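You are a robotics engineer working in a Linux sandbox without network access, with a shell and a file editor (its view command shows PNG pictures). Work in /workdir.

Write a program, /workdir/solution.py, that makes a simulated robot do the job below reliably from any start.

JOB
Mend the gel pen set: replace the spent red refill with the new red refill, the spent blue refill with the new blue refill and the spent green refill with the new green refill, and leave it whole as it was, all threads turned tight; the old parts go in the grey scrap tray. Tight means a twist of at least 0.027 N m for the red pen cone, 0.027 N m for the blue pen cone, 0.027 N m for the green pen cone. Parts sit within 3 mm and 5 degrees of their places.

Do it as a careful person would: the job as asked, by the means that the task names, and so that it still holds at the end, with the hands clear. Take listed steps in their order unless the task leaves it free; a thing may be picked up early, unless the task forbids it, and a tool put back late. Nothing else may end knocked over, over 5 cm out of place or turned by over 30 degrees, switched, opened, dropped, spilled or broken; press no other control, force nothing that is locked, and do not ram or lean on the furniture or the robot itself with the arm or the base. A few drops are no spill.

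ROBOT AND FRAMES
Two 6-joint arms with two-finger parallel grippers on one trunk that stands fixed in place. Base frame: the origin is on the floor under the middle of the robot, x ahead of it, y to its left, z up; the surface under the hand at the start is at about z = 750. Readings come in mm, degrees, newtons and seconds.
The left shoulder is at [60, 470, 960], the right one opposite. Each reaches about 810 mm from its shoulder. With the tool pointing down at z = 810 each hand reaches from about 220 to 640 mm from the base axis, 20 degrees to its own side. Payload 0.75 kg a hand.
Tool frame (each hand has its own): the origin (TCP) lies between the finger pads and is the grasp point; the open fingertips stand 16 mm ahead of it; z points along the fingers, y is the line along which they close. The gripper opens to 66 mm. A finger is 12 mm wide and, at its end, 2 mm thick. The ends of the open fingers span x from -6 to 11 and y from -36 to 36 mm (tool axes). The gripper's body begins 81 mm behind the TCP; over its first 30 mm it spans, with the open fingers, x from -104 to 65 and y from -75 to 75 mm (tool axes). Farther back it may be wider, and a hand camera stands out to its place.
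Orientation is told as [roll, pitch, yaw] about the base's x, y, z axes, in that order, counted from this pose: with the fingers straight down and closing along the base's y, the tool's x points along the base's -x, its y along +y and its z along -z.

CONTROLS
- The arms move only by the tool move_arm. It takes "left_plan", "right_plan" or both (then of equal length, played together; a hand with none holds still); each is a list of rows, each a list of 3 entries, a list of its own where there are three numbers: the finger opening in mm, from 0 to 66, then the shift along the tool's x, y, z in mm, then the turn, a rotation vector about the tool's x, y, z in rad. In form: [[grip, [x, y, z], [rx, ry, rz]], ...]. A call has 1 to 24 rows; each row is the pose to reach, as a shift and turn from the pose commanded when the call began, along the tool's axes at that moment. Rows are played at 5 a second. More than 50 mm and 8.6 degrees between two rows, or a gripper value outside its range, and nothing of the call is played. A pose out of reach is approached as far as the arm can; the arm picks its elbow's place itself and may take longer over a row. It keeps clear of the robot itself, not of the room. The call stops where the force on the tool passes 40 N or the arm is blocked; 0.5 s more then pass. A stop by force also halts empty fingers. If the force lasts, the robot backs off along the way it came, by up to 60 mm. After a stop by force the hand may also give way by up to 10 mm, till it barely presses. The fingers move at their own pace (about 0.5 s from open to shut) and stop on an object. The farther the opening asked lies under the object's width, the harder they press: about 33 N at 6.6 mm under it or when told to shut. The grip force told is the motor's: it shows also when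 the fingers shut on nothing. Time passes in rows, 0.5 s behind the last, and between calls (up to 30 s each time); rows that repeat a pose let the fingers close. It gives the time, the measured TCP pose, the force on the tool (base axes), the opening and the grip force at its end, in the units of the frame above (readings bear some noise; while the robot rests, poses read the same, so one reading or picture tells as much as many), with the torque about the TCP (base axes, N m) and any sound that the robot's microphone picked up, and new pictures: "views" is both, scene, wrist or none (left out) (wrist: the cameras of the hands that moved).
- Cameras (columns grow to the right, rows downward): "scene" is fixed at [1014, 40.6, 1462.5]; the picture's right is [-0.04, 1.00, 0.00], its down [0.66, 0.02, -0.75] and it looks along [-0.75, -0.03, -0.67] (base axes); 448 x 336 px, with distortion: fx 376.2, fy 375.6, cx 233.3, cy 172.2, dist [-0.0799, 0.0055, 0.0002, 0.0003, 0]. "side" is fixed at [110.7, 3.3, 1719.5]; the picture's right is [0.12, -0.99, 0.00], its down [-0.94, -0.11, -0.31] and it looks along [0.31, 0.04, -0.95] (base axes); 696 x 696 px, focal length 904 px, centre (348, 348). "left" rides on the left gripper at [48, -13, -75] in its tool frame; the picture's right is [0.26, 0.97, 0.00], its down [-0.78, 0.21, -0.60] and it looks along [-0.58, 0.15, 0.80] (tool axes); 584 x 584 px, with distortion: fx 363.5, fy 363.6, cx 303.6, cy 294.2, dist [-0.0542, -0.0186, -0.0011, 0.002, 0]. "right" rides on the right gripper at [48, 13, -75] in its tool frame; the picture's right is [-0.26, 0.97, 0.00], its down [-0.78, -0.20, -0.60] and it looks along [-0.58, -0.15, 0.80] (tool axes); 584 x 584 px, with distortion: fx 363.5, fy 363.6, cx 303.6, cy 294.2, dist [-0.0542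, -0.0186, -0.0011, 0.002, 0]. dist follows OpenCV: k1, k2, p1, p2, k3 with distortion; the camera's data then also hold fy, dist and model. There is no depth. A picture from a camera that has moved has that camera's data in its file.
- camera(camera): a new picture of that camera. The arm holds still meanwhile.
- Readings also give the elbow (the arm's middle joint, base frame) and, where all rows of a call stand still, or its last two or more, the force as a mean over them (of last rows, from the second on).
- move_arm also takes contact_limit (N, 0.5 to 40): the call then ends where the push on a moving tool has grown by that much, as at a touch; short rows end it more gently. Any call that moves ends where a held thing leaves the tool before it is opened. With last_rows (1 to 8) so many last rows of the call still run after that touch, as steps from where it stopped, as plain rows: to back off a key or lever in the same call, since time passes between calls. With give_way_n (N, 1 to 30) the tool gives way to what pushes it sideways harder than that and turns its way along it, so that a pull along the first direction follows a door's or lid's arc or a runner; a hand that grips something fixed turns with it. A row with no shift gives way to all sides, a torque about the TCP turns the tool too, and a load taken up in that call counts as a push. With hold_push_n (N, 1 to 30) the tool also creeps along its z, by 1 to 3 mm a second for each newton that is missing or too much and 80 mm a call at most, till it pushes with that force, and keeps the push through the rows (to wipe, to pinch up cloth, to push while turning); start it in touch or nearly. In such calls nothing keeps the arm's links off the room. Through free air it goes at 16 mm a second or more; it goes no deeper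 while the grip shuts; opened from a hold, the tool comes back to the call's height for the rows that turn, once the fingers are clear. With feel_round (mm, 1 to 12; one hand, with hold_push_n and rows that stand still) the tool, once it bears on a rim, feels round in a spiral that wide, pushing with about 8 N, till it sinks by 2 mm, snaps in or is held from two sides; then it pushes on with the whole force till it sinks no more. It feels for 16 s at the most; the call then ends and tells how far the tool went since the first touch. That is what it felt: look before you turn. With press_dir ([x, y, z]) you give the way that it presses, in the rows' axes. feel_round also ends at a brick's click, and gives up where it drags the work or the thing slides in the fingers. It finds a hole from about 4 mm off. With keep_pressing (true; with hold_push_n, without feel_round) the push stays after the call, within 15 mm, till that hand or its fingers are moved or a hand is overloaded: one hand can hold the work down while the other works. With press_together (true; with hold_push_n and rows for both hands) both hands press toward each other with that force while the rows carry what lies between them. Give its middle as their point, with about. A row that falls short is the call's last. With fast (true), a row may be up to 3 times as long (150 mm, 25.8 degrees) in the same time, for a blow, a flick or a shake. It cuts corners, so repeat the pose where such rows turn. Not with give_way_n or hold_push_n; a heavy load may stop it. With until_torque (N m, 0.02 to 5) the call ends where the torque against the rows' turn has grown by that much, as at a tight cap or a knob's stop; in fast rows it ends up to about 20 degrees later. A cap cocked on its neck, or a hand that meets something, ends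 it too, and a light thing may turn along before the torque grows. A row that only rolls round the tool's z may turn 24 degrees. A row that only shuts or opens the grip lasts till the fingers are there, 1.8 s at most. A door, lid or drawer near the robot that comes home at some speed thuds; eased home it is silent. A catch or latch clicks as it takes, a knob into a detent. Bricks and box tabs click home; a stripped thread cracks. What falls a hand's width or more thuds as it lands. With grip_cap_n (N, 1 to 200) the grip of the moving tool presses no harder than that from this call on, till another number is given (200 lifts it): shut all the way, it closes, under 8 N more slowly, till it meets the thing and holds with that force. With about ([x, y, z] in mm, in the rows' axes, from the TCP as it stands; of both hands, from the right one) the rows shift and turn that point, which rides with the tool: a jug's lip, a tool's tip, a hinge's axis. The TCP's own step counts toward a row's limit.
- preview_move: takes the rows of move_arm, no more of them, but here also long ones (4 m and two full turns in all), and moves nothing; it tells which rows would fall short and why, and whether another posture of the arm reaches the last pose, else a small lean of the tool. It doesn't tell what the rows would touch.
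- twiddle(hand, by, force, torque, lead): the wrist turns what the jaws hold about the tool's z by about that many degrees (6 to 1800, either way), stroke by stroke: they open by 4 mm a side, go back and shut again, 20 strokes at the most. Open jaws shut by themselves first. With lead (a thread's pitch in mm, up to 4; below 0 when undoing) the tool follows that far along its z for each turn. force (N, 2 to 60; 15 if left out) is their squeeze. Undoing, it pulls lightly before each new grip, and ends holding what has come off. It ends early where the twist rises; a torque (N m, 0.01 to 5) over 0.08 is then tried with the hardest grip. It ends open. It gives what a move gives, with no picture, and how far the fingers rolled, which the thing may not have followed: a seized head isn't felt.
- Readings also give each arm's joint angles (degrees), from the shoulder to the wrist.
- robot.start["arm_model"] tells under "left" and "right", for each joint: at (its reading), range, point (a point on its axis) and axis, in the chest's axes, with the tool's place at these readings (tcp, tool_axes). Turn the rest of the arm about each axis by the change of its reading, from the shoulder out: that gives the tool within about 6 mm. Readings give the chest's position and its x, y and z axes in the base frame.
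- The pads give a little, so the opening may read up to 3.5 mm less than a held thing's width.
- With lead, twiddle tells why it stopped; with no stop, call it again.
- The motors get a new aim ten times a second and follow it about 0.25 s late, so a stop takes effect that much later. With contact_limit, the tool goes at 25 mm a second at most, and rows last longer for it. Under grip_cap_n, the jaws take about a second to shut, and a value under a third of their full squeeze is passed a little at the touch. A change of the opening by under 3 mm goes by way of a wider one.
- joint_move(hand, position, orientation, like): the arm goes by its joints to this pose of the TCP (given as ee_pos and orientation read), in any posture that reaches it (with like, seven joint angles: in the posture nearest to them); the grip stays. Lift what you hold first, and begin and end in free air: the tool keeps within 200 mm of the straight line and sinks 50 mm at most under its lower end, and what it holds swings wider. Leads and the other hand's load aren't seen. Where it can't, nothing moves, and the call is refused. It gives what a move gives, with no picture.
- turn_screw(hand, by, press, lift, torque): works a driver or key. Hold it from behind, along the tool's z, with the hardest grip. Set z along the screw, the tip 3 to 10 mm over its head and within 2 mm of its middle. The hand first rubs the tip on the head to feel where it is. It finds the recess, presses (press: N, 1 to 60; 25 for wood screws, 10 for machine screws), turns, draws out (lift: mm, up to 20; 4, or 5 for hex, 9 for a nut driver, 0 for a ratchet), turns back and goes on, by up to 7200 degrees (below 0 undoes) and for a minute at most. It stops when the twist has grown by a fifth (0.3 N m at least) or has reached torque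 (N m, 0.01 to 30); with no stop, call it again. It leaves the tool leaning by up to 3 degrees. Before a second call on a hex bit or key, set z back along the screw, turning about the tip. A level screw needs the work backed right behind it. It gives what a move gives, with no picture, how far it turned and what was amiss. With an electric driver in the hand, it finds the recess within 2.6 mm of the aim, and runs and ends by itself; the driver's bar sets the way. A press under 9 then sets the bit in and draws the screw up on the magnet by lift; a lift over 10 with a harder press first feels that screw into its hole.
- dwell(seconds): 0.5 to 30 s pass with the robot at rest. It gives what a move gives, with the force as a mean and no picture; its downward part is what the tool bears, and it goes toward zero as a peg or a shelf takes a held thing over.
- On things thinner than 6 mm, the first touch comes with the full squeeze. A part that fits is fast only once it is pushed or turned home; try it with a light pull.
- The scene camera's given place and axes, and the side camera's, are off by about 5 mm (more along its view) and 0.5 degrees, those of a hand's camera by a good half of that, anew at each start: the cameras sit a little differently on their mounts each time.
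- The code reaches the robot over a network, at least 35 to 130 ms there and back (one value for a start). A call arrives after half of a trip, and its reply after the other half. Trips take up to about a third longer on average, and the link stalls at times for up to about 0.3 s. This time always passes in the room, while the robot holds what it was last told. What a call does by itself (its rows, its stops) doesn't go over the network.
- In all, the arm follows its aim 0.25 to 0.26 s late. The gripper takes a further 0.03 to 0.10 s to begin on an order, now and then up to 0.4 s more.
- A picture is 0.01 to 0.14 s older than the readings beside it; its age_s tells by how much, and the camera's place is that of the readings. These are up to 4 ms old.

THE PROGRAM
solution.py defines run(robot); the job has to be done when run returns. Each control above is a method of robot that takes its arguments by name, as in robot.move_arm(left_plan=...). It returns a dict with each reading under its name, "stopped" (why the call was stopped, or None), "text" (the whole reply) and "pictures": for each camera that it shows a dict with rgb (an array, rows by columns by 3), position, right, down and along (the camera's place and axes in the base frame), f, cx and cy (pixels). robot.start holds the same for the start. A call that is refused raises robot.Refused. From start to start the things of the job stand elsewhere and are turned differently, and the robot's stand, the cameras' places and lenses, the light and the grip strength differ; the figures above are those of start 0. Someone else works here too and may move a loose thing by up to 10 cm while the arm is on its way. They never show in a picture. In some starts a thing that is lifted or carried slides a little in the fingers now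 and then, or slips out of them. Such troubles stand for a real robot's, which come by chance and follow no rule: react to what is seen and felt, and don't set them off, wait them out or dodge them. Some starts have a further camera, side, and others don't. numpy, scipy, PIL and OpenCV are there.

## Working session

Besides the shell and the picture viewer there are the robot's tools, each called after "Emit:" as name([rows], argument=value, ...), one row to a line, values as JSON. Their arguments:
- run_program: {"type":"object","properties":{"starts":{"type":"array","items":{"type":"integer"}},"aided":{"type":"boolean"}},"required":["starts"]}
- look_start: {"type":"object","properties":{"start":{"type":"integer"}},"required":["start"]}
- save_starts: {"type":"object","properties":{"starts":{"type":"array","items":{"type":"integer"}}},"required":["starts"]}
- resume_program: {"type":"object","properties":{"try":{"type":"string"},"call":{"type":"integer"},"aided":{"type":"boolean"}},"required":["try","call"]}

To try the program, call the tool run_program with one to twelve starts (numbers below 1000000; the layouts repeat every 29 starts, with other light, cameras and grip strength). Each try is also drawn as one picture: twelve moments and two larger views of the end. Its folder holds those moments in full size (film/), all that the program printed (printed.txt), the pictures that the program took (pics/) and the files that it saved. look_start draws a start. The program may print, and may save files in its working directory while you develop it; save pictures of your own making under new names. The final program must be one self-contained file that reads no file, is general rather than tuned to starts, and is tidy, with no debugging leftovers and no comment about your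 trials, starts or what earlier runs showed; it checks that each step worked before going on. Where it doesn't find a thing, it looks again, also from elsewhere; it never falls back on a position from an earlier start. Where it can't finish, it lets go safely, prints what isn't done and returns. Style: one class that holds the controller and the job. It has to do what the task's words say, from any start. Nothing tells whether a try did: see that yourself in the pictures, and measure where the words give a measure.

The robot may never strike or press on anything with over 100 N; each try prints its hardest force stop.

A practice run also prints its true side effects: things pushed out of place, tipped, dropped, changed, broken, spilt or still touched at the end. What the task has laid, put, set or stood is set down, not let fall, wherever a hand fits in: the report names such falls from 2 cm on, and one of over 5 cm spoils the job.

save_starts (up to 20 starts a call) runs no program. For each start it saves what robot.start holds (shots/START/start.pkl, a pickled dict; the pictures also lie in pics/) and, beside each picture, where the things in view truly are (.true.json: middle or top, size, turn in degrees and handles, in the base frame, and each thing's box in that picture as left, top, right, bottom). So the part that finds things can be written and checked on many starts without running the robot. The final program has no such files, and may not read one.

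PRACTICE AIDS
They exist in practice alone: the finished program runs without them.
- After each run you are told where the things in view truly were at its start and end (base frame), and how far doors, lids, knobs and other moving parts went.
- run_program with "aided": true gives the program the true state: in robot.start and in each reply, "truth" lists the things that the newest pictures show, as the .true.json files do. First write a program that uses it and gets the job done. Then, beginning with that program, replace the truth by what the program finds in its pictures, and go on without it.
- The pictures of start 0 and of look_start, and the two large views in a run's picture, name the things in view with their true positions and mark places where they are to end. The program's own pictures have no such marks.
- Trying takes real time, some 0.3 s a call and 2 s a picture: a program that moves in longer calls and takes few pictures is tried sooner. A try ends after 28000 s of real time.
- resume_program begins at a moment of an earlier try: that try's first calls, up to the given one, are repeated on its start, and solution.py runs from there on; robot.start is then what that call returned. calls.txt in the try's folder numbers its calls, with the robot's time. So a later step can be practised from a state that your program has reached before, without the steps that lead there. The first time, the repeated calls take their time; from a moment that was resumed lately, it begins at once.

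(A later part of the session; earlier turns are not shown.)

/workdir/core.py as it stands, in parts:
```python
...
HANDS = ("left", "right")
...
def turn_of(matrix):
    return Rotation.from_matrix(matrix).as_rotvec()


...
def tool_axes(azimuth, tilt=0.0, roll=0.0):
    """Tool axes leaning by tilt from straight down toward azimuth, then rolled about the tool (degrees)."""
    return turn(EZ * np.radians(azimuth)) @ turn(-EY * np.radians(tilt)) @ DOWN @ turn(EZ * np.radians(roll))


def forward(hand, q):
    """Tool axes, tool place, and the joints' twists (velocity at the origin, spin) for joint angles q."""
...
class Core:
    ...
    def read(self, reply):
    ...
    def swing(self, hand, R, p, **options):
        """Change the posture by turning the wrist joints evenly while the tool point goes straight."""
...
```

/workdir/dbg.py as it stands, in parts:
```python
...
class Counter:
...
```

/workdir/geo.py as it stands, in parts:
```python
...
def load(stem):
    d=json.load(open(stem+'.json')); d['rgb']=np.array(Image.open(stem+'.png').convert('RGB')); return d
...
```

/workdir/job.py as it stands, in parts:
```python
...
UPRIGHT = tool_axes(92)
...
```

```bash
cd /workdir; cat job.py; cat dbg.py; cat solution.py; cat lg.sh last.sh mont.py crop.py rect.py
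```

```text
from core import *

SIDE = {"left": 1, "right": -1}
LEVEL = np.eye(3)[:2]
BOARD = 759.0
PADS = np.array([3.0, 0, 7.0])
TIPS = np.array([1.5, 0, 14.0])
UPRIGHT = tool_axes(92)


class Job(Core):
    def look(self, hands, names):
        return self.fit([(self.view(h), list(names) + ([h] if self.arm[h]["width"] > 60 else [])) for h in hands])

    def landmarks(self):
        return ["stand"] + [c + k for c in COLOURS for k in (" barrel", " cap")]

    def rest(self, hand, grip=None):
        self.swing(hand, tool_axes(-SIDE[hand] * 60), np.array([300.0, SIDE[hand] * 300.0, 1030.0]), grip=grip)

    def take(self, hand, name, height, force):
        """Shut the fingers on a part at a height along it; from now on it rides with the hand."""
        width = self.grip(hand, 0, grip_cap_n=force)
        R, p = self.relative(name, hand)
        at = (p + R[:, 2] * height) * [1, 0, 1]
        R = turn(np.cross(R[:, 2], unit(R[:, 2] * [1, 0, 1]))) @ R
        self.add(name, hand, R, at - R[:, 2] * height, self.spread(1.0, [1.0, 1.0, 0]))
        return width

    def carrying(self, hand, name, R, foot, axis=EZ):
        """The tool pose near the axes R that puts a held part's foot at a place and its axis along a direction."""
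        Rp, pp = self.relative(name, hand)
        R = turn(np.cross((R @ Rp)[:, 2], axis)) @ R
        return R, foot - R @ pp

    def level(self, p):
        """Axes of the right tool for gripping an upright thing at p from the side."""
        return tool_axes(azimuth_of(p - SHOULDER["right"]) - 23, 82)

    def grip_barrel(self, colour):
        barrel = colour + " barrel"
        R = self.level(self.point(barrel, 82))
        back = unit(R[:, 2] * [-1, -1, 0])
        self.swing("right", R, self.point(barrel, 82) + back * 70 + 110 * EZ, grip=26)
        self.move("right", R, self.point(barrel, 92) + back * 70, self.point(barrel, 92) + back * 45)
        self.look(["right"], self.landmarks())
        self.move("right", R, self.point(barrel, 82) - R @ PADS, step=15)
        self.look(["right"], self.landmarks())
        self.nudge("right", PADS, self.point(barrel, 82), R.T[1:2], 0.6)
        self.take("right", barrel, 82, 200)

    def to_work(self, colour):
        barrel = colour + " barrel"
        R, p = self.pose("right")
        self.move("right", R, p + 50 * EZ, step=12)
        self.move("right", R, p + 50 * EZ - 75 * EX)
        R, p = self.carrying("right", barrel, tool_axes(45, 82), self.work)
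        self.move("right", R, p + 55 * EZ, p + 12 * EZ)
        self.look(["right"], [barrel])
        self.stand_firm(colour)

    def stand_firm(self, colour):
        R, p = self.carrying("right", colour + " barrel", tool_axes(45, 82), self.work)
        self.move("right", R, p + 3 * EZ, p - 6 * EZ, step=5, learn=False)
        self.loosen(colour + " barrel", self.spread(0.3, [0.3, 0.3, 0]))

    def come_over(self, name, height, names, across=0.6):
        """Bring the open left fingertips from above round an upright part, to a height along it."""
        self.move("left", UPRIGHT, self.point(name, height + 30) - UPRIGHT @ TIPS, grip=22)
        self.look(["left"], names)
        self.settle("left", UPRIGHT, TIPS, self.point(name, height), 2.0, 1.2)
        self.look(["left"], names)
        self.nudge("left", TIPS, self.point(name, height), LEVEL, across)

    def park(self, name, spot):
        p = self.pose("left")[1]
        R, at = self.carrying("left", name, UPRIGHT, spot)
        self.move("left", R, np.r_[at[:2], p[2]], at + 20 * EZ)
        self.look(["left"], [name])
        R, at = self.carrying("left", name, UPRIGHT, spot)
        self.move("left", R, at + 5 * EZ, at - 5 * EZ, step=5, learn=False)
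        self.look(["left"], [name])
        self.add(name, None, np.eye(3), self.pose(name)[1], self.spread([1.0, 1.0, 0.5], 0))
        self.grip("left", 22)
        self.move("left", R, at + 40 * EZ)
        self.look(["left"], [name])
        self.move("left", R, np.r_[at[:2], 935])

    def roll(self, degrees, grip, **options):
        """Roll the left wrist about the line through the fingertips' grip point; the fingers move first."""
        path = [self.arm["left"]["aim"]]
        R0, p0, _ = forward("left", path[0])
        for angle in np.linspace(0, np.radians(degrees), int(np.ceil(abs(degrees) / 23)) + 1)[1:]:
            R = R0 @ turn(angle * EZ)
            path.append(inverse("left", R, p0 + (R0 - R) @ TIPS, path[-1]))
        self.play("left", path, grip, **options)

    def put_back(self, colour):
        barrel = colour + " barrel"
        hole = self.point("stand", 0) + self.pose("stand")[0][:, 1] * HOLE[colour]
        R, p = self.pose("right")
        self.move("right", R, p + 55 * EZ)
        R, p = self.carrying("right", barrel, self.level(hole), hole)
        self.move("right", R, p + 15 * EZ - 75 * EX, p + 15 * EZ, p + 6 * EZ)
        self.swing("left", tool_axes(-60, 25), hole + [-35, 115, 135], grip=66)
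        self.look(["left", "right"], self.landmarks())
        R, p = self.carrying("right", barrel, self.level(hole), hole)
        self.nudge("right", self.relative(barrel, "right")[1], hole, LEVEL, 0.5)
        self.look(["left"], self.landmarks())
        R, p = self.pose("right")
        self.move("right", R, p - 14 * EZ, step=4, learn=False)
        self.look(["left"], self.landmarks())
        self.move("right", R, p - (self.pose(barrel)[1][2] - hole[2] + 39 + p[2] - self.pose("right")[1][2]) * EZ, step=8, learn=False)
        self.look(["left"], self.landmarks())
        self.grip("right", 26)
        self.add(barrel, "stand", np.eye(3), np.array([0, HOLE[colour], -37.0]), self.spread([0.7, 0.7, 0.1], [0.5, 0.5, 0]))
        self.look(["left", "right"], self.landmarks())
import numpy as np, cv2, pickle, time, sys
from PIL import Image
from core import *
np.set_printoptions(precision=2,suppress=True,linewidth=220)
LOG=open('log.txt','w',buffering=1)
def log(*a): print(*a,file=LOG)
class Counter:
    def __init__(s,r): s.r=r; s.n=0; s.start=r.start; s.Refused=r.Refused
    def __getattr__(s,k):
        def f(**a):
            out=getattr(s.r,k)(**a); s.n+=1; return out
        return f
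class Dbg:
    nfit=0
    def mark(s,label):
        log('MARK',label,'call',s.robot.n)
        d={k:v for k,v in s.__dict__.items() if k not in('robot','seen')}; d['reply']={k:v for k,v in s.reply.items() if k!='pictures'}
        pickle.dump((d,s.robot.n),open(f'state_{label}.pkl','wb'))
    @classmethod
    def resume(c,robot,run,label):
        s=c.__new__(c); d,n=pickle.load(open(f'/workdir/runs/{run}/state_{label}.pkl','rb')); s.__dict__.update(d); s.robot=Counter(robot); s.robot.n=n; return s
    def fit(s,sights):
        a=super().fit(sights); s.nfit+=1
        for view,_ in sights:
            im=cv2.resize(np.clip(view['rgb']*1.4,0,255).astype(np.uint8),None,fx=2,fy=2,interpolation=cv2.INTER_CUBIC)
            for v,name,(rows,off,found,u) in s.seen:
                if v is view:
                    for uu,o,f in zip(u,off,found): cv2.circle(im,tuple(np.int32(uu*2+1)),1,(255,255,0) if f and abs(o)<1 else (0,255,255),-1)
            Image.fromarray(im).save(f"fit{s.nfit:03d}_{view['camera'].split()[0]}.jpg",quality=85)
        tot={}
        for v,name,m in s.seen: tot[name]=tot.get(name,0)+len(m[1])
        log(f'  fit{s.nfit:03d}',[v['camera'].split()[0] for v,_ in sights],', '.join(f'{k} {n}/{tot[k]}' for k,n in a.items() if tot[k]))
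        s.tr(*[k for k in s.__dict__.get('focus',[]) if any(k.replace(' pen','')==n or ' '.join(k.split()[1::-1])==n for n in a)])
        return a
    def tr(s,*keys):
        for t in s.reply.get('truth') or []:
            if any(k in t['name'] for k in keys):
                n=t['name'].replace(' pen',''); n=n if n in s.nodes else ' '.join(n.split()[1::-1]); e=''
                if n in s.nodes:
                    R,p=s.pose(n); e=f"est foot {p} tilt {np.degrees(R[:2,2])}"
                log('     TRUE',t['name'],t.get('centre',t.get('top')),'yaw',t['yaw'],'tilt',t.get('tilt'),t.get('foot_top_z'),e)
    def show(s,h,tag=''):
        a=s.arm[h];r=s.reply;R,p=s.pose(h)
        log(f"{s.robot.n:3d} {tag:7s}{h[0]} t{r['t']:6.1f} p",p.round(1),'lag',np.degrees(a['aim']-a['q']).round(1),'F',a['force'],'Tz',r[h+'_ft_torque'][2],'w',a['width'],r.get(h+'_grip_force'),r['stopped'] or '',
              {k:v for k,v in r.items() if k.replace('left_','').replace('right_','') not in ('t','ee_pos','orientation','force','ft_torque','width','grip_force','joint angles','elbow','chest position','chest axes','stopped','text','pictures','truth','mean force') and 'allow' not in k and 'stopped' not in k} or '')
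    def play(s,h,*a,**k):
        r=super().play(h,*a,**k); f=sys._getframe(1)
        while f.f_code.co_name in('follow',): f=f.f_back
        s.show(h,f.f_code.co_name); return r
    def nudge(s,*a,**k):
        r=super().nudge(*a,**k); log('    miss',round(r,2)); return r
import sys; sys.path.insert(0,'/workdir')
from dbg import *
from job import *
class X(Dbg,Job): pass
def run(robot):
    s=X(Counter(robot)); sp=s.spread; yc=-70.
    s.add('stand',None,np.eye(3),np.array([460.,yc,804]),sp(0,0))
    for c,y in HOLE.items():
        s.add(c+' barrel','stand',np.eye(3),np.array([0,y,-37.]),sp([.1,.1,.1],[.3,.3,0]))
        s.add(c+' cap',c+' barrel',np.eye(3),111*EZ,sp(0,0)); s.add(c+' cone',c+' barrel',np.eye(3),113*EZ,sp(0,0))
    s.work=np.array([330.,70,759])
    s.move('left',tool_axes(-20,10),np.array([380.,yc+120,1000])); s.look(['left'],s.landmarks())
    s.swing('left',UPRIGHT,np.array([300.,230,1000]))
    s.move('right',tool_axes(30,20),np.array([380.,yc-80,980])); s.look(['right'],s.landmarks())
    s.focus=['red pen barrel','red pen cap','red pen cone']
    s.grip_barrel('red'); s.to_work('red'); s.mark('work')
    pen=['red barrel','red cap']
    s.move('left',UPRIGHT,s.point('red cap',75)); s.look(['left','right'],pen)
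    s.come_over('red cap',22,pen)
    s.take('left','red cap',22,200); s.look(['left','right'],pen)
    R0,p=s.pose('left'); s.move('left',R0,p+42*EZ,step=6,learn=False); s.look(['left','right'],pen+['red cone'])
    s.park('red cap',np.array([285.,225,759])); s.stand_firm('red'); s.mark('uncapped')
    pen=['red barrel','red cone']
    s.move('left',UPRIGHT,s.point('red cone',60))
    s.come_over('red cone',6.5,pen); s.look(['left','right'],pen); s.mark('atcone')
    for k in range(3):
        s.roll(300,17); s.view('right'); s.roll(-300,0,grip_cap_n=15); s.loosen('red cone',sp([.2,.2,1.5],[1,1,0])); s.look(['left','right'],pen)
    s.take('left','red cone',6,15); s.mark('stroked')
    R0,p=s.pose('left'); s.move('left',R0,p+28*EZ,step=6,learn=False); s.look(['left','right'],pen)
    s.park('red cone',np.array([285.,175,759])); s.mark('unconed')
    s.move('left',UPRIGHT,s.point('red barrel',160)); s.look(['left','right'],['red barrel'])
    s.move('left',tool_axes(0,0),s.point('red barrel',150)+[-30,15,0],grip=66); s.look(['left'],['red barrel']); s.mark('seen')
    s.move('left',tool_axes(0,0),np.array([300.,250,1000]))
    s.put_back('red'); s.mark('back')
sed -e 's/  */ /g' -e 's/\[ /[/g' -e 's/ \]/]/g' -e 's/TRUE //' -e 's/\.0\([],]\)/\1/g' ${1:-$(/workdir/last.sh)}/log.txt | cut -c1-${2:-230}
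ls -d /workdir/runs/* | tail -${1:-1} | head -1
import sys,glob
from PIL import Image, ImageDraw
# mont.py out cols scale files...
out,cols,sc=sys.argv[1],int(sys.argv[2]),float(sys.argv[3]); fs=sys.argv[4:]
ims=[Image.open(f).convert('RGB') for f in fs]
w=int(max(i.width for i in ims)*sc);h=int(max(i.height for i in ims)*sc)
W=Image.new('RGB',(w*cols,h*((len(ims)+cols-1)//cols)))
for k,(i,f) in enumerate(zip(ims,fs)):
    i=i.resize((int(i.width*sc),int(i.height*sc)),Image.LANCZOS)
    ImageDraw.Draw(i).text((3,3),f.split('/')[-1],fill=(255,255,0))
    W.paste(i,(w*(k%cols),h*(k//cols)))
W.save(out)
import sys
from PIL import Image, ImageDraw
# crop.py out scale file:x0,y0,x1,y1 ...
out,sc=sys.argv[1],int(sys.argv[2]); ims=[]
for a in sys.argv[3:]:
    f,b=a.split(':'); b=[int(v) for v in b.split(',')]
    i=Image.open(f).convert('RGB').crop(b); i=i.resize((i.width*sc,i.height*sc),Image.BICUBIC)
    d=ImageDraw.Draw(i)
    for x in range((b[0]+19)//20*20,b[2],20): d.line([((x-b[0]+.5)*sc,0),((x-b[0]+.5)*sc,6)],fill='yellow'); d.text(((x-b[0])*sc,6),str(x),fill='yellow')
    for y in range((b[1]+19)//20*20,b[3],20): d.line([(0,(y-b[1]+.5)*sc),(6,(y-b[1]+.5)*sc)],fill='yellow'); d.text((7,(y-b[1])*sc),str(y),fill='yellow')
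    ims.append(i)
W=Image.new('RGB',(sum(i.width for i in ims),max(i.height for i in ims)));x=0
for i in ims: W.paste(i,(x,0)); x+=i.width
W.save(out)
import numpy as np, cv2, json, pickle
from PIL import Image
from core import *
def load_view(png):
    j=json.load(open(png[:-4]+'.json')); cam=png[:-4].split('_')[-1]
    return dict(camera=cam+' camera',rgb=np.asarray(Image.open(png).convert('RGB'),np.float32),dist=np.array(j.get('dist',[0]*5),float),f=np.array([j['f'],j.get('fy',j['f'])]),c=np.array([j['cx'],j['cy']]))
def state(p):
    s=Core.__new__(Core); s.nodes,s.cov,s.arm=pickle.load(open(p,'rb'))[:3]; return s
def rectify(s,view,name,z0,z1,half=9,sc=14,gain=1.6):
    Rc,pc=s.pose(view['camera']); R,p=s.pose(name); e=unit(np.cross(R[:,2],pc-p))
    z,x=np.meshgrid(np.arange(z1,z0,-1/sc),np.arange(-half,half,1/sc),indexing='ij')
    W=p+z[...,None]*R[:,2]+x[...,None]*e
    u=pixels(view,(W.reshape(-1,3)-pc)@Rc).reshape(*z.shape,2)
    im=np.clip(cv2.remap(view['rgb'],u[...,0].astype('f'),u[...,1].astype('f'),cv2.INTER_CUBIC)*gain,0,255).astype(np.uint8)
    for zz in range(int(np.ceil(z0)),int(z1)+1):
        y=int((z1-zz)*sc); cv2.line(im,(0,y),(8 if zz%5==0 else 3,y),(255,255,0))
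        if zz%5==0: cv2.putText(im,str(zz),(10,y+4),0,0.35,(255,255,0))
    for xx in range(-half+1,half): cv2.line(im,(int((xx+half)*sc),0),(int((xx+half)*sc),10 if xx%5==0 else 4),(255,255,0))
    d=R.T@(pc-s.point(name,(z0+z1)/2)); print(name,'elev',np.degrees(np.arcsin(d[2]/np.linalg.norm(d))).round(),'dist',np.linalg.norm(d).round())
    return im
```

```bash
cd /workdir; ls runs; ls runs/017*/ | head -80; ls shots/0 shots/0/pics; ./lg.sh runs/017_start1 200 | sed -n 1,140p
```

```text
003_start0
004_start0
005_start0
006_start0
007_start0
008_start0
009_start0
010_start0
011_start0
012_start0
012_start1
013_start0
014_start0
014_start3
015_start1
016_start1
017_start1
calls.txt
film
film.png
fit001_left.jpg
fit002_right.jpg
fit003_right.jpg
fit004_right.jpg
fit005_right.jpg
fit006_left.jpg
fit006_right.jpg
fit007_left.jpg
fit008_left.jpg
fit009_left.jpg
fit009_right.jpg
fit010_left.jpg
fit010_right.jpg
fit011_left.jpg
fit012_left.jpg
fit013_left.jpg
fit014_left.jpg
fit015_left.jpg
fit016_left.jpg
fit016_right.jpg
fit017_left.jpg
fit017_right.jpg
fit018_left.jpg
fit018_right.jpg
fit019_left.jpg
fit019_right.jpg
fit020_left.jpg
fit020_right.jpg
fit021_left.jpg
fit022_left.jpg
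fit023_left.jpg
fit024_left.jpg
fit024_right.jpg
fit025_left.jpg
fit026_left.jpg
fit026_right.jpg
fit027_left.jpg
fit028_left.jpg
fit029_left.jpg
fit030_left.jpg
fit030_right.jpg
log.txt
pics
printed.txt
solution.py
state_atcone.pkl
state_back.pkl
state_seen.pkl
state_stroked.pkl
state_uncapped.pkl
state_unconed.pkl
state_work.pkl
shots/0:
pics
start.pkl

shots/0/pics:
000_left.json
000_left.png
000_left.true.json
000_right.json
000_right.png
000_right.true.json
000_scene.json
000_scene.png
000_scene.true.json
000_side.json
000_side.png
000_side.true.json
 1 move l t 1.4 p [377.7 50.8 999.1] lag [0.1 0.7 -1. -0. -0.1 0.7] F [-6.7 9.1 -3.] Tz 0.04 w 66.1 0.1 
 fit001 ['left'] stand 43/47, red barrel 27/34, red cap 20/24, left 67/68
 3 swing l t 5.5 p [301.6 228.8 1004.4] lag [0.1 -0.6 0.4 0.1 -0.1 -0.3] F [5.4 -6.1 2.4] Tz -0.03 w 66.1 0.0 
 4 move r t 7.4 p [380.5 -151.4 979.5] lag [0.1 0.3 0.3 -0.5 -0.4 0.] F [2.3 2.6 2.9] Tz -0.08 w 66.1 0.1 
 fit002 ['right'] stand 74/84, blue barrel 30/34, blue cap 22/24, green barrel 30/34, green cap 22/24, right 67/68
 6 swing r t 12.3 p [396.3 -30.5 961.2] lag [-0.1 0.7 0.3 -0.6 0. 0.7] F [-1. 1.7 2.3] Tz -0.23 w 26.1 0.1 
 7 move r t 13.9 p [422.4 -22.4 857.8] lag [0.5 0.7 -0.8 0.5 0.1 -0.4] F [-4.4 -6.2 4.3] Tz -0.17 w 26.1 0.1 
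 fit003 ['right'] stand 36/41, red barrel 17/34, red cap 9/24, blue barrel 11/18
 red pen barrel [460, 0, 827] yaw -90.0 tilt 0 [767, 888] est foot [460.02 0.01 767.] tilt [0.23 0.07]
 red pen cap [460, -1, 897] yaw -90.0 tilt 0 [878, 915] est foot [460.46 0.14 878.] tilt [0.23 0.07]
 9 move r t 15.2 p [453.7 -1.8 851.1] lag [0.2 0.4 -0.5 0.4 0.2 -0.1] F [-4.9 -7.5 4.2] Tz -0.06 w 26.1 0.0 
 fit004 ['right'] stand 24/28, red barrel 16/34, red cap 6/24, blue barrel 0/2
 red pen barrel [460, 0, 827] yaw -90.0 tilt 0 [767, 888] est foot [460.02 0.01 767.] tilt [0.25 0.06]
 red pen cap [460, -1, 897] yaw -90.0 tilt 0 [878, 915] est foot [460.5 0.13 878.] tilt [0.25 0.06]
 11 nudge r t 16.2 p [454.9 -3.4 850.5] lag [0.1 0.2 -0.2 -0.2 0.2 0.3] F [-3.6 -5.4 3.2] Tz 0.14 w 26.1 0.0 
 12 nudge r t 16.9 p [455. -3.5 850.4] lag [0.2 0.2 -0.2 -0.3 0.2 0.2] F [-4. -6. 3.3] Tz -0.05 w 26.1 0.0 
 13 nudge r t 17.7 p [454.8 -3. 850.2] lag [0.2 0.2 -0.2 -0.3 0.2 0.3] F [-3.6 -4.4 3.] Tz -0.21 w 26.1 0.2 
 miss 0.31
 14 grip r t 18.6 p [454.7 -2. 850.8] lag [0.2 0.2 -0.2 0.1 0.3 0.1] F [-2.6 -2.6 1.9] Tz -0.16 w 9.8 27.5 
 15 move r t 20.2 p [454.9 -1.8 899.5] lag [0. -1.3 0.5 -0.4 -0.3 0.3] F [4.4 7.7 -6.6] Tz -0.08 w 9.8 27.5 
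 16 move r t 21.3 p [376.2 2.9 901.9] lag [0. -1.2 0.9 -0.2 0.6 0.6] F [3.5 8.9 -6.5] Tz 0.2 w 9.8 28.1 
 17 move r t 22.9 p [322.1 65.7 856.1] lag [-0.1 0.6 -0.5 -0.4 0.3 0.6] F [-2.6 -6.6 4.4] Tz 0.0 w 9.8 28.2 
 fit005 ['right'] red barrel 19/21
 red pen barrel [326, 71, 833] yaw -71.0 tilt 0 [772, 893] est foot [326.15 70.13 771.73] tilt [-0.44 -0.38]
 19 move r t 24.6 p [326.9 67.6 842.9] lag [-0.2 0.9 -0.3 -0.2 0.5 0.7] F [-3.7 -6. 7.7] Tz 0.01 w 9.8 28.1 
MARK work call 19
 20 move l t 26.3 p [328.6 74.4 944.2] lag [-0.2 1.3 -1.4 0.1 0.4 -0.3] F [-5. 7.3 -1.6] Tz -0.02 w 66.1 0.1 
 fit006 ['left', 'right'] red barrel 26/52, red cap 23/37, left 59/68
 red pen barrel [331, 73, 820] yaw -71.0 tilt 2 [759, 880] est foot [330.26 72.66 757.54] tilt [0.78 0.16]
 red pen cap [333, 73, 889] yaw -71.0 tilt 2 [870, 908] est foot [331.76 72.97 868.53] tilt [0.78 0.16]
 23 move l t 27.8 p [335. 75. 934.5] lag [-0.1 0.9 -0.1 -0.3 -0.1 0.2] F [1.6 -0.1 2.6] Tz 0.02 w 21.2 0.1 
 fit007 ['left'] red barrel 8/30, red cap 22/24
 red pen barrel [332, 73, 820] yaw -71.0 tilt 2 [759, 880] est foot [330.12 72.58 757.11] tilt [0.82 0.27]
 red pen cap [333, 73, 889] yaw -71.0 tilt 2 [870, 908] est foot [331.71 73.11 868.09] tilt [0.82 0.27]
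 25 move l t 28.8 p [331.3 72.6 903.8] lag [-0.1 0.7 0.1 -0.3 -0.1 0.2] F [0.5 0.3 3.1] Tz 0.01 w 21.2 0.0 
 26 nudge l t 29.5 p [331.9 75. 902.] lag [-0.1 0.5 0.1 -0.2 0.2 0.] F [-1.1 2.3 1.] Tz 0.03 w 21.2 0.0 
 miss 0.52
 fit008 ['left'] red barrel 9/30, red cap 15/24
 red pen barrel [332, 73, 820] yaw -71.0 tilt 2 [759, 880] est foot [330.35 72.53 756.7] tilt [0.87 0.22]
 red pen cap [334, 73, 889] yaw -71.0 tilt 2 [870, 908] est foot [332.03 72.96 867.69] tilt [0.87 0.22]
 28 nudge l t 30.4 p [331.8 75.6 900.2] lag [-0.1 0.4 0. -0.3 -0.1 0.] F [-3.3 5.9 -0.5] Tz -0.01 w 21.2 0.1 
 29 nudge l t 31.1 p [331.2 75. 899.5] lag [-0.1 0.2 0.1 -0.2 -0.5 -0.] F [-5.3 8.2 -0.8] Tz 0.04 w 21.2 0.0 
 30 nudge l t 31.9 p [333.3 73.4 899.2] lag [-0.1 0.2 0.1 -0. 0. -0.] F [0.5 -0.8 2.1] Tz 0.03 w 21.2 0.0 
 31 nudge l t 32.6 p [332.2 74.7 899.1] lag [-0.1 0.2 0.1 -0.2 0.1 0.1] F [-1. -0.3 0.4] Tz -0.03 w 21.2 0.1 
 miss 0.4
 32 grip l t 33.5 p [331.8 75. 899.1] lag [-0.1 0.2 0.1 -0.1 0. -0.] F [2.9 -3.2 2.5] Tz 0.0 w 11.2 28.2 
 fit009 ['left', 'right'] red barrel 29/49, red cap 15/28
 red pen barrel [332, 73, 820] yaw -70.0 tilt 2 [759, 880] est foot [330.36 72.79 756.65] tilt [0.87 0.27]
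 red pen cap [333, 73, 889] yaw -70.0 tilt 1 [870, 908] est foot [332.3 73.21 868.03] tilt [-0.05 0.29]
 35 move l t 35.8 p [332.5 75.6 938.4] lag [-0.2 -0.8 -0.9 -0.1 0.6 0.4] F [1.4 -1.1 -6.] Tz 0.0 w 11.2 27.8 {'heard': 'pop'}
 fit010 ['left', 'right'] red barrel 36/51, red cap 15/29, red cone 27/51
 red pen barrel [332, 74, 820] yaw -70.0 tilt 2 [759, 880] est foot [329.93 72.79 756.13] tilt [0.9 0.4]
 red pen cone [333, 75, 882] yaw -70.0 tilt 2 [872, 892] est foot [331.71 73.58 869.12] tilt [0.9 0.4]
 red pen cap [333, 74, 928] yaw -70.0 tilt 1 [910, 947] est foot [331.61 73.25 907.78] tilt [0.24 0.21]
 38 move l t 38.8 p [287.4 224.2 811.3] lag [0.1 0.6 0.7 0.1 -0.5 -0.] F [0.7 -1.3 2.2] Tz 0.05 w 11.2 28.2 
 fit011 ['left'] red cap 15/24
 red pen cap [289, 222, 800] yaw -69.0 tilt 1 [781, 818] est foot [287.53 222.59 780.18] tilt [-0.06 0.04]
 40 move l t 40.8 p [285.2 225.9 788.9] lag [0.1 1.3 0.5 0.2 -0.7 0.4] F [-2.9 2.2 17.9] Tz -0.02 w 11.2 27.5 
 fit012 ['left'] red cap 15/24
 red pen cap [287, 224, 777] yaw -69.0 tilt 0 [759, 796] est foot [285.44 224.17 757.82] tilt [-0.16 0.2]
 42 grip l t 43.0 p [285.4 226. 788.9] lag [0.2 1.3 0.5 -0.1 -0.8 0.6] F [-0.4 1. -0.3] Tz 0.03 w 22.0 0.2 
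 43 move l t 44.0 p [284.4 226. 829.8] lag [0.1 -0.7 -0.4 0. 0.4 0.4] F [-0.2 0.9 -4.3] Tz -0.03 w 22.0 0.0 
 fit013 ['left'] red cap 24/24
 red pen cap [287, 224, 777] yaw -69.0 tilt 0 [759, 796] est foot [285.47 224.2 757.82] tilt [0. 0.]
 45 move l t 45.4 p [283.4 228.6 932.7] lag [0.1 -0.5 -1.1 0.2 0.9 0.3] F [1.5 0.2 -4.3] Tz 0.0 w 22.0 0.0 
 46 move r t 46.8 p [328. 67. 840.1] lag [0.1 0.6 0. -0.6 0.4 1.] F [-1.7 -7. 6.4] Tz 0.1 w 9.8 27.6 
MARK uncapped call 46
 47 move l t 48.5 p [329.2 67.8 929.1] lag [0.2 0.2 0.3 -0.3 -0.5 0.2] F [-5.5 7.6 -0.9] Tz -0.02 w 22.0 0.1 
 48 move l t 49.2 p [332.8 70.9 918.2] lag [0.3 -1.8 1.6 -0.1 -1. 0.2] F [7.7 -10.5 -0.9] Tz -0.01 w 22.0 0.0 
 fit014 ['left'] red barrel 17/29, red cone 23/33
 red pen barrel [332, 72, 820] yaw -70.0 tilt 1 [759, 880] est foot [331.65 72.27 755.58] tilt [-0.29 -0.14]
 red pen cone [332, 73, 882] yaw -70.0 tilt 1 [872, 892] est foot [331.09 72. 868.58] tilt [-0.29 -0.14]
 50 move l t 50.3 p [330.8 74.1 893.3] lag [0.3 0.6 0.9 -0.3 -0.8 0.2] F [0.6 -1.6 2.8] Tz -0.02 w 22.0 0.0 
 51 move l t 51.4 p [331.1 74.7 888.2] lag [0.2 0.4 0.8 -0.1 -0.6 0.3] F [-0.9 0.7 2.6] Tz 0.01 w 22.0 0.0 
 miss 1.25
 fit015 ['left'] red barrel 18/29, red cone 18/33
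 red pen barrel [332, 73, 820] yaw -70.0 tilt 1 [759, 880] est foot [331.29 72.95 755.87] tilt [-0.27 -0.13]
 red pen cone [332, 73, 882] yaw -70.0 tilt 1 [872, 892] est foot [330.75 72.69 868.86] tilt [-0.27 -0.13]
 53 nudge l t 52.3 p [331. 75.1 886.3] lag [0.2 0.3 0.7 -0.3 -0.6 0.3] F [-1.9 1.5 1.6] Tz -0.06 w 22.0 0.0 
 54 nudge l t 53.0 p [330.5 73.9 886.2] lag [0.2 0.3 0.6 -0.1 -0.5 0.1] F [1.2 -2.6 3.2] Tz -0.03 w 22.0 0.0 
 miss 0.4
 fit016 ['left', 'right'] red barrel 34/50, red cone 15/51
 red pen barrel [332, 73, 820] yaw -70.0 tilt 1 [759, 880] est foot [331.09 73.03 755.83] tilt [-0.27 -0.09]
 red pen cone [332, 74, 882] yaw -70.0 tilt 1 [872, 892] est foot [330.56 72.86 868.83] tilt [-0.27 -0.09]
MARK atcone call 56
 57 roll l t 56.8 p [329.1 73.8 882.2] lag [0.1 -0.1 0.5 0. -0.3 0.3] F [1.1 -2. 0.6] Tz 0.03 w 17.3 0.1 
 59 roll l t 60.6 p [331.7 74.6 881.6] lag [-0. -0.2 0.6 -0. -0.1 -0.6] F [4.7 -5.8 4.1] Tz -0.03 w 10.2 15.5 
 fit017 ['left', 'right'] red barrel 22/37, red cone 18/36
 red pen barrel [332, 74, 819] yaw -57.0 tilt 1 [759, 880] est foot [330.52 74.18 755.27] tilt [0.05 -0.51]
 red pen cone [333, 74, 882] yaw -57.0 tilt 1 [872, 892] est foot [330.63 73.18 868.14] tilt [0.46 -0.32]
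 62 roll l t 64.9 p [329.2 75.1 880.2] lag [-0. -0.2 0.3 -0.1 -0.2 0.6] F [4.6 -4.8 0.8] Tz -0.02 w 17.0 0.1 
 64 roll l t 69.0 p [330.9 75.1 879.5] lag [-0.1 -0.4 0.4 0. -0.2 -0.8] F [2.1 -4.1 0.8] Tz -0.1 w 10.3 14.3 
 fit018 ['left', 'right'] red barrel 17/38, red cone 20/36
 red pen barrel [331, 74, 820] yaw -56.0 tilt 2 [759, 880] est foot [330.32 74.9 755.32] tilt [0. -0.56]
 red pen cone [333, 74, 882] yaw -56.0 tilt 2 [872, 892] est foot [330.35 73.82 868.24] tilt [0.43 -0.12]
 67 roll l t 72.9 p [329.6 74. 880.7] lag [0. -0.4 0.6 -0.2 -0.4 0.5] F [2.1 -3.4 0.2] Tz -0.03 w 17.4 0.2 
 69 roll l t 76.9 p [329.9 74.1 880.5] lag [0.1 -0.4 0.5 0. -0.2 -0.5] F [4.9 -7.3 4.5] Tz -0.06 w 10.4 13.6 
 fit019 ['left', 'right'] red barrel 17/37, red cone 17/36
 red pen barrel [331, 75, 820] yaw -56.0 tilt 2 [759, 880] est foot [329.72 75.28 755.03] tilt [-0.08 -0.49]
 red pen cone [332, 75, 882] yaw -56.0 tilt 2 [872, 892] est foot [329.52 74.33 868.04] tilt [0.17 0.26]
 72 grip l t 77.8 p [330.1 73.7 881.] lag [0.1 -0.4 0.5 0. -0.2 -0.3] F [4.2 -7.2 3.2] Tz -0.07 w 10.2 13.3 
MARK stroked call 72
 73 move l t 79.4 p [326.5 78.6 892.2] lag [0.2 -2.2 -1.3 -0.1 0.5 0.1] F [3.2 -6. -15.3] Tz 0.02 w 9.4 10.0 
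 fit020 ['left', 'right'] red barrel 24/42, red cone 14/39
 red pen barrel [327, 79, 826] yaw -56.0 tilt 1 [766, 887] est foot [326.91 80.16 762.01] tilt [-0.92 -0.94]
 red pen cone [328, 79, 889] yaw -56.0 tilt 1 [879, 898] est foot [325.23 77.41 876.63] tilt [0.78 -1.86]
 76 move l t 81.0 p [297.9 153. 893.4] lag [0. 0. 0. 0. 0. 0.] F [-5. 6.1 -0.1] Tz 0.04 w 0.2 22.4 stopped in row 5 (left hand): the held thing left the tool; the commanded pose is now the measured on
 fit021 ['left'] 
 red pen cone [336, 87, 885] yaw -53.0 tilt 16 [874, 896] est foot [297.65 151.39 878.86] tilt [-0.02 -0.08]
 79 move l t 87.7 p [284.8 181.9 773.7] lag [0. 0. 0. 0. 0. 0.] F [0.6 -0.1 3.6] Tz -0.04 w 0.2 21.4 stopped in row 3 (left hand): the force on the tool passed its limit at 53 N (the readings are from
 fit022 ['left'] 
 red pen cone [336, 87, 885] yaw -53.0 tilt 16 [874, 896] est foot [284.44 180.28 759.16] tilt [0.44 -0.32]
 81 grip l t 88.7 p [282.5 180.6 774.2] lag [0.4 0.1 -0.1 0.1 -0.1 0.1] F [-0.6 -1.7 2.] Tz 0.07 w 21.6 0.1 {'stops so far': '1, the hardest at 53 N'}
 82 move l t 89.7 p [282.4 185.3 803.7] lag [-0. -0.6 -0.7 0.1 0.2 -0.1] F [-0.4 0. -5.1] Tz 0.02 w 22.0 0.1 {'stops so far': '1, the hardest at 53 N'}
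 fit023 ['left'] red cone 0/33
 red pen cone [336, 87, 885] yaw -54.0 tilt 16 [874, 896] est foot [284.44 180.28 759.16] tilt [0. 0.]
 84 move l t 91.3 p [284.1 179.6 930.8] lag [-0.1 -0.4 -0.9 0. 0.2 0.1] F [1.4 -0.9 -5.1] Tz 0.0 w 22.0 0.1 {'stops so far': '1, the hardest at 53 N'}
MARK unconed call 84
 85 move l t 92.6 p [327.6 78.2 913.3] lag [-0.1 0.6 -1. -0.2 0.5 -0.2] F [-5.6 7.5 -0.7] Tz -0.03 w 22.0 0.1 {'stops so far': '1, the hardest at 53 N'}
 fit024 ['left', 'right'] red barrel 7/51
 red pen barrel [326, 73, 825] yaw -54.0 tilt 16 [765, 885] est foot [329.02 78.84 759.67] tilt [-0.66 -0.74]
 88 move l t 96.5 p [299.4 91.9 908.4] lag [-0.1 -1.1 0.2 -0.2 -0.4 0.2] F [7.9 -9.2 -1.6] Tz 0.03 w 65.9 0.0 {'stops so far': '1, the hardest at 53 N'}
 fit025 ['left'] red barrel 5/27, left 44/68
 red pen barrel [326, 73, 825] yaw -54.0 tilt 16 [765, 885] est foot [329. 78.97 759.72] tilt [-0.67 -0.73]
MARK seen call 89
 90 move l t 98.5 p [301.6 248.6 1000.6] lag [-0.1 -0.9 0.2 0.2 0.7 -0.2] F [6.3 -5.1 -0.1] Tz 0.01 w 65.9 0.1 {'stops so far': '1, the hardest at 53 N'}
 91 move r t 99.5 p [327.4 79.3 904.7] lag [-0.2 -1.3 2. -0.4 0.1 1.2] F [4. 8.3 -7.1] Tz -0.03 w 9.8 27.7 {'stops so far': '1, the hardest at 53 N'}
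 92 move r t 101.6 p [456.1 -4.1 899.2] lag [-0.1 0.9 0.3 -0.4 0.4 0.7] F [-4.3 -7. 4.] Tz 0.07 w 9.8 27.6 {'stops so far': '1, the hardest at 53 N'}
 93 swing l t 104.7 p [423.4 114.1 935.9] lag [-0.1 0.1 -0.4 -0.1 -0.4 0.4] F [-5.9 4.3 0.6] Tz -0.07 w 65.9 0.1 {'stops so far': '1, the hardest at 53 N'}
 fit026 ['left', 'right'] stand 31/44, red barrel 6/44, blue cap 18/18, green cap 9/10, left 58/68
 red pen barrel [458, -6, 880] yaw -73.0 tilt 16 [820, 940] est foot [464.13 2.14 817.52] tilt [-0.29 -0.79]
 red pen cap [291, 224, 777] yaw -70.0 tilt 0 [759, 796] est foot [285.55 224.53 757.9] tilt [0. 0.]
 96 nudge r t 105.7 p [457.9 -2.2 896.8] lag [0. 0.7 1.1 -0.3 -0.1 0.5] F [-1.1 -1.8 1.5] Tz -0.1 w 9.8 28.3 {'stops so far': '1, the hardest at 53 N'}
 97 nudge r t 106.4 p [457.6 -2.7 895.4] lag [-0. 0.7 1.2 -0.2 -0.3 0.4] F [0.8 0.8 1.9] Tz -0.05 w 9.8 27.5 {'stops so far': '1, the hardest at 53 N'}
 98 nudge r t 107.3 p [457.4 -3.2 894.2] lag [-0. 0.7 1.1 -0.2 -0.2 0.2] F [0.4 1.2 0.2] Tz -0.09 w 9.8 28.0 {'stops so far': '1, the hardest at 53 N'}
 99 nudge r t 108.0 p [457.2 -3.6 893.8] lag [-0.1 0.7 1.1 -0.3 0.4 0.4] F [1.2 0.3 2.2] Tz 0.17 w 9.8 27.7 {'stops so far': '1, the hardest at 53 N'}
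100 nudge r t 108.8 p [457.2 -3.9 894.1] lag [-0.1 0.7 1. -0.7 0.4 0.9] F [0.8 0.4 1.1] Tz 0.17 w 9.8 27.6 {'stops so far': '1, the hardest at 53 N'}
101 nudge r t 109.7 p [456.9 -3. 895.8] lag [-0.1 0.6 0.9 0. 0.1 0.] F [2.2 2.8 0.] Tz 0.09 w 9.8 27.6 {'stops so far': '1, the hardest at 53 N'}
102 nudge r t 110.4 p [456.9 -3.4 895.3] lag [-0.2 0.6 1. -0. 0.1 0.1] F [0.4 1.3 0.6] Tz -0.03 w 9.8 28.9 {'stops so far': '1, the hardest at 53 N'}
103 nudge r t 111.2 p [456.9 -4.9 895.4] lag [-0.2 0.7 0.8 -0.3 0.1 0.] F [0.2 -1.3 1.8] Tz 0.19 w 9.8 27.5 {'stops so far': '1, the hardest at 53 N'}
```

View /workdir/start0/pics/000_side.png

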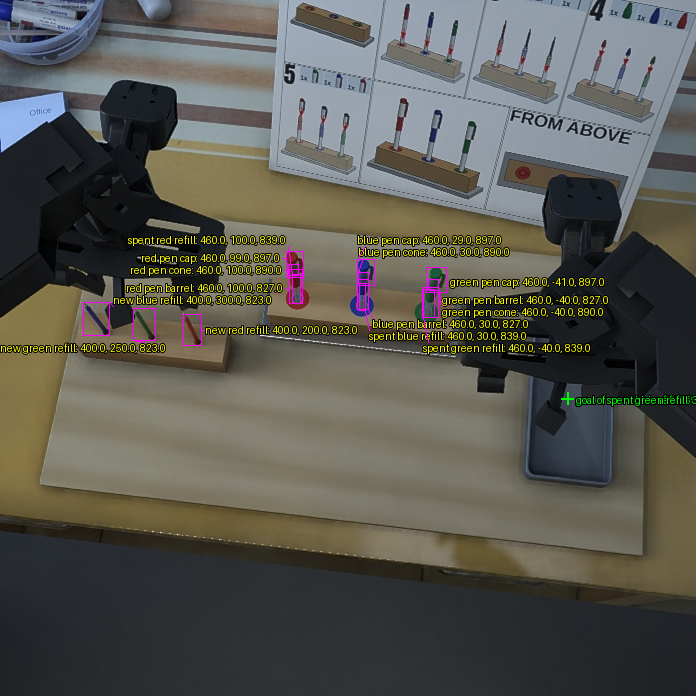

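```bash
cd /workdir; head -c 1500 runs/017_start1/calls.txt; echo; head -c 1500 runs/017_start1/printed.txt; python3 -c "
import pickle
d,n=pickle.load(open('runs/017_start1/state_atcone.pkl','rb'))
for k,v in d['reply'].items():
    if k!='truth': print(k,v)
"; cat shots/0/pics/000_side.true.json | head -c 5000
```

```text
1 1.4 s move_arm
2 1.4 s camera
3 5.5 s move_arm
4 7.4 s move_arm
5 7.5 s camera
6 12.3 s move_arm
7 13.9 s move_arm
8 13.9 s camera
9 15.2 s move_arm
10 15.2 s camera
11 16.2 s move_arm
12 16.9 s move_arm
13 17.7 s move_arm
14 18.6 s move_arm
15 20.2 s move_arm
16 21.3 s move_arm
17 22.9 s move_arm
18 22.9 s camera
19 24.6 s move_arm
20 26.3 s move_arm
21 26.4 s camera
22 26.4 s camera
23 27.8 s move_arm
24 27.8 s camera
25 28.8 s move_arm
26 29.5 s move_arm
27 29.6 s camera
28 30.4 s move_arm
29 31.1 s move_arm
30 31.9 s move_arm
31 32.6 s move_arm
32 33.5 s move_arm
33 33.6 s camera
34 33.6 s camera
35 35.8 s move_arm
36 35.9 s camera
37 35.9 s camera
38 38.8 s move_arm
39 38.8 s camera
40 40.8 s move_arm
41 40.8 s camera
42 43.0 s move_arm
43 44.0 s move_arm
44 44.0 s camera
45 45.4 s move_arm
46 46.8 s move_arm
47 48.5 s move_arm
48 49.2 s move_arm
49 49.3 s camera
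50 50.3 s move_arm
51 51.4 s move_arm
52 51.5 s camera
53 52.3 s move_arm
54 53.0 s move_arm
55 53.0 s camera
56 53.1 s camera
57 56.8 s move_arm
58 56.8 s camera
59 60.6 s move_arm
60 60.6 s camera
61 60.7 s camera
62 64.9 s move_arm
63 65.0 s camera
64 69.0 s move_arm
65 69.1 s camera
66 69.1 s camera
67 72.9 s move_arm
68 73.0 s camera
69 76.9 s move_arm
70 77.0 s camera
71 77.0 s camera
72 77.8 s move_arm
73 79.4 s move_arm
74 79.4 s camera
75 79.5 s camera
76 81.0 s move_arm
77 81.0 s camera
78 86.4 s move_arm
79 87.7 s move_arm
80 87.7 s camera
81 88.7 s move_arm
82 89.7 s move_arm
83 89.7 s camera
84 91
stopped None
text taken
taken 
{"time_s": 0.0, "things": [{"name": "red pen barrel", "centre": [460.0, 100.0, 827.0], "size": [11.0, 11.0, 121.0], "yaw": -90.0, "tilt": 0, "foot_top_z": [767.0, 888.0], "box": [289, 269, 302, 303]}, {"name": "new red refill", "centre": [400.0, 200.0, 823.0], "size": [5.0, 5.0, 128.0], "yaw": -90.0, "tilt": 0, "foot_top_z": [759.0, 887.0], "box": [183, 314, 201, 345]}, {"name": "blue pen barrel", "centre": [460.0, 30.0, 827.0], "size": [11.0, 11.0, 121.0], "yaw": -90.0, "tilt": 0, "foot_top_z": [767.0, 888.0], "box": [357, 279, 368, 309]}, {"name": "new blue refill", "centre": [400.0, 300.0, 823.0], "size": [5.0, 5.0, 128.0], "yaw": -90.0, "tilt": 0, "foot_top_z": [759.0, 887.0], "box": [83, 302, 109, 335]}, {"name": "green pen barrel", "centre": [460.0, -40.0, 827.0], "size": [11.0, 11.0, 121.0], "yaw": -90.0, "tilt": 0, "foot_top_z": [767.0, 888.0], "box": [422, 287, 438, 317]}, {"name": "new green refill", "centre": [400.0, 250.0, 823.0], "size": [5.0, 5.0, 128.0], "yaw": -90.0, "tilt": 0, "foot_top_z": [759.0, 887.0], "box": [133, 308, 155, 340]}, {"name": "red pen cone", "centre": [460.0, 100.0, 890.0], "size": [10.0, 10.0, 19.0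], "yaw": -90.0, "tilt": 0, "foot_top_z": [880.0, 899.0], "box": [288, 264, 298, 275]}, {"name": "red pen cap", "centre": [460.0, 99.0, 897.0], "size": [15.0, 12.0, 37.0], "yaw": -90.0, "tilt": 0, "foot_top_z": [878.0, 915.0], "box": [286, 251, 303, 277]}, {"name": "blue pen cone", "centre": [460.0, 30.0, 890.0], "size": [10.0, 10.0, 19.0], "yaw": -90.0, "tilt": 0, "foot_top_z": [880.0, 899.0], "box": [358, 272, 368, 283]}, {"name": "blue pen cap", "centre": [460.0, 29.0, 897.0], "size": [15.0, 12.0, 37.0], "yaw": -90.0, "tilt": 0, "foot_top_z": [878.0, 915.0], "box": [357, 259, 374, 285]}, {"name": "green pen cone", "centre": [460.0, -40.0, 890.0], "size": [10.0, 10.0, 19.0], "yaw": -90.0, "tilt": 0, "foot_top_z": [880.0, 899.0], "box": [428, 279, 438, 290]}, {"name": "green pen cap", "centre": [460.0, -41.0, 897.0], "size": [15.0, 12.0, 37.0], "yaw": -90.0, "tilt": 0, "foot_top_z": [878.0, 915.0], "box": [426, 267, 446, 292]}, {"name": "spent red refill", "centre": [460.0, 100.0, 839.0], "size": [5.0, 5.0, 128.0], "yaw": -90.0, "tilt": 0, "foot_top_z": [775.0, 903.0], "box": [292, 274, 300, 303]}, {"name": "spent blue refill", "centre": [460.0, 30.0, 839.0], "size": [5.0, 5.0, 128.0], "yaw": -90.0, "tilt": 0, "foot_top_z": [775.0, 903.0], "box": [359, 283, 365, 310]}, {"name": "spent green refill", "centre": [460.0, -40.0, 839.0], "size": [5.0, 5.0, 128.0], "yaw": -90.0, "tilt": 0, "foot_top_z": [775.0, 903.0], "box": [423, 289, 434, 317]}, {"name": "grey scrap tray", "top": [390.0, -205.0, 763.0], "size": [84.0, 174.0], "yaw": -90.0}]}
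```

```bash
cd /workdir; cat > solution.py <<'EOF'
import sys; sys.path.insert(0,'/workdir')
from dbg import *
from job import *
class X(Dbg,Job): pass
def run(robot):
    s=X(Counter(robot)); rec=[]
    s.swing('left',UPRIGHT,np.array([330.,130,940]))
    s.swing('right',tool_axes(45,82),np.array([330.,-30,900]))
    rng=np.random.default_rng(1)
    base={h:s.arm[h]['q'].copy() for h in HANDS}
    def both(aims,rows=1,tag=''):
        plan={}
        for h in HANDS:
            R0,p0,_=forward(h,s.arm[h]['aim']); R,p,_=forward(h,aims[h]); s.arm[h]['aim']=aims[h].copy()
            plan[h+'_plan']=[[30.,(R0.T@(p-p0)).tolist(),turn_of(R0.T@R).tolist()]]*rows
        s.read(robot.move_arm(**plan)); note(tag)
    def note(tag):
        rec.append((tag,{k:v for k,v in s.reply.items() if k not in('pictures','truth')},{h:(s.arm[h]['aim'].copy(),s.arm[h]['q'].copy()) for h in HANDS}))
    for k in range(36):
        amp=[.5,1.2,1.2,.8,.8,.8]
        both({h:base[h]+np.radians(rng.uniform(-1,1,6)*amp+[0,-.4,0,0,0,0]) for h in HANDS},tag='step')
        if k%3==0:
            for d in (0.5,1.5): s.read(robot.dwell(seconds=d)); note('dwell')
    pickle.dump(rec,open('rec.pkl','wb'))
    print(rec[-1][1]); print(rec[-3][1])
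EOF
```

```text
(no output)
```

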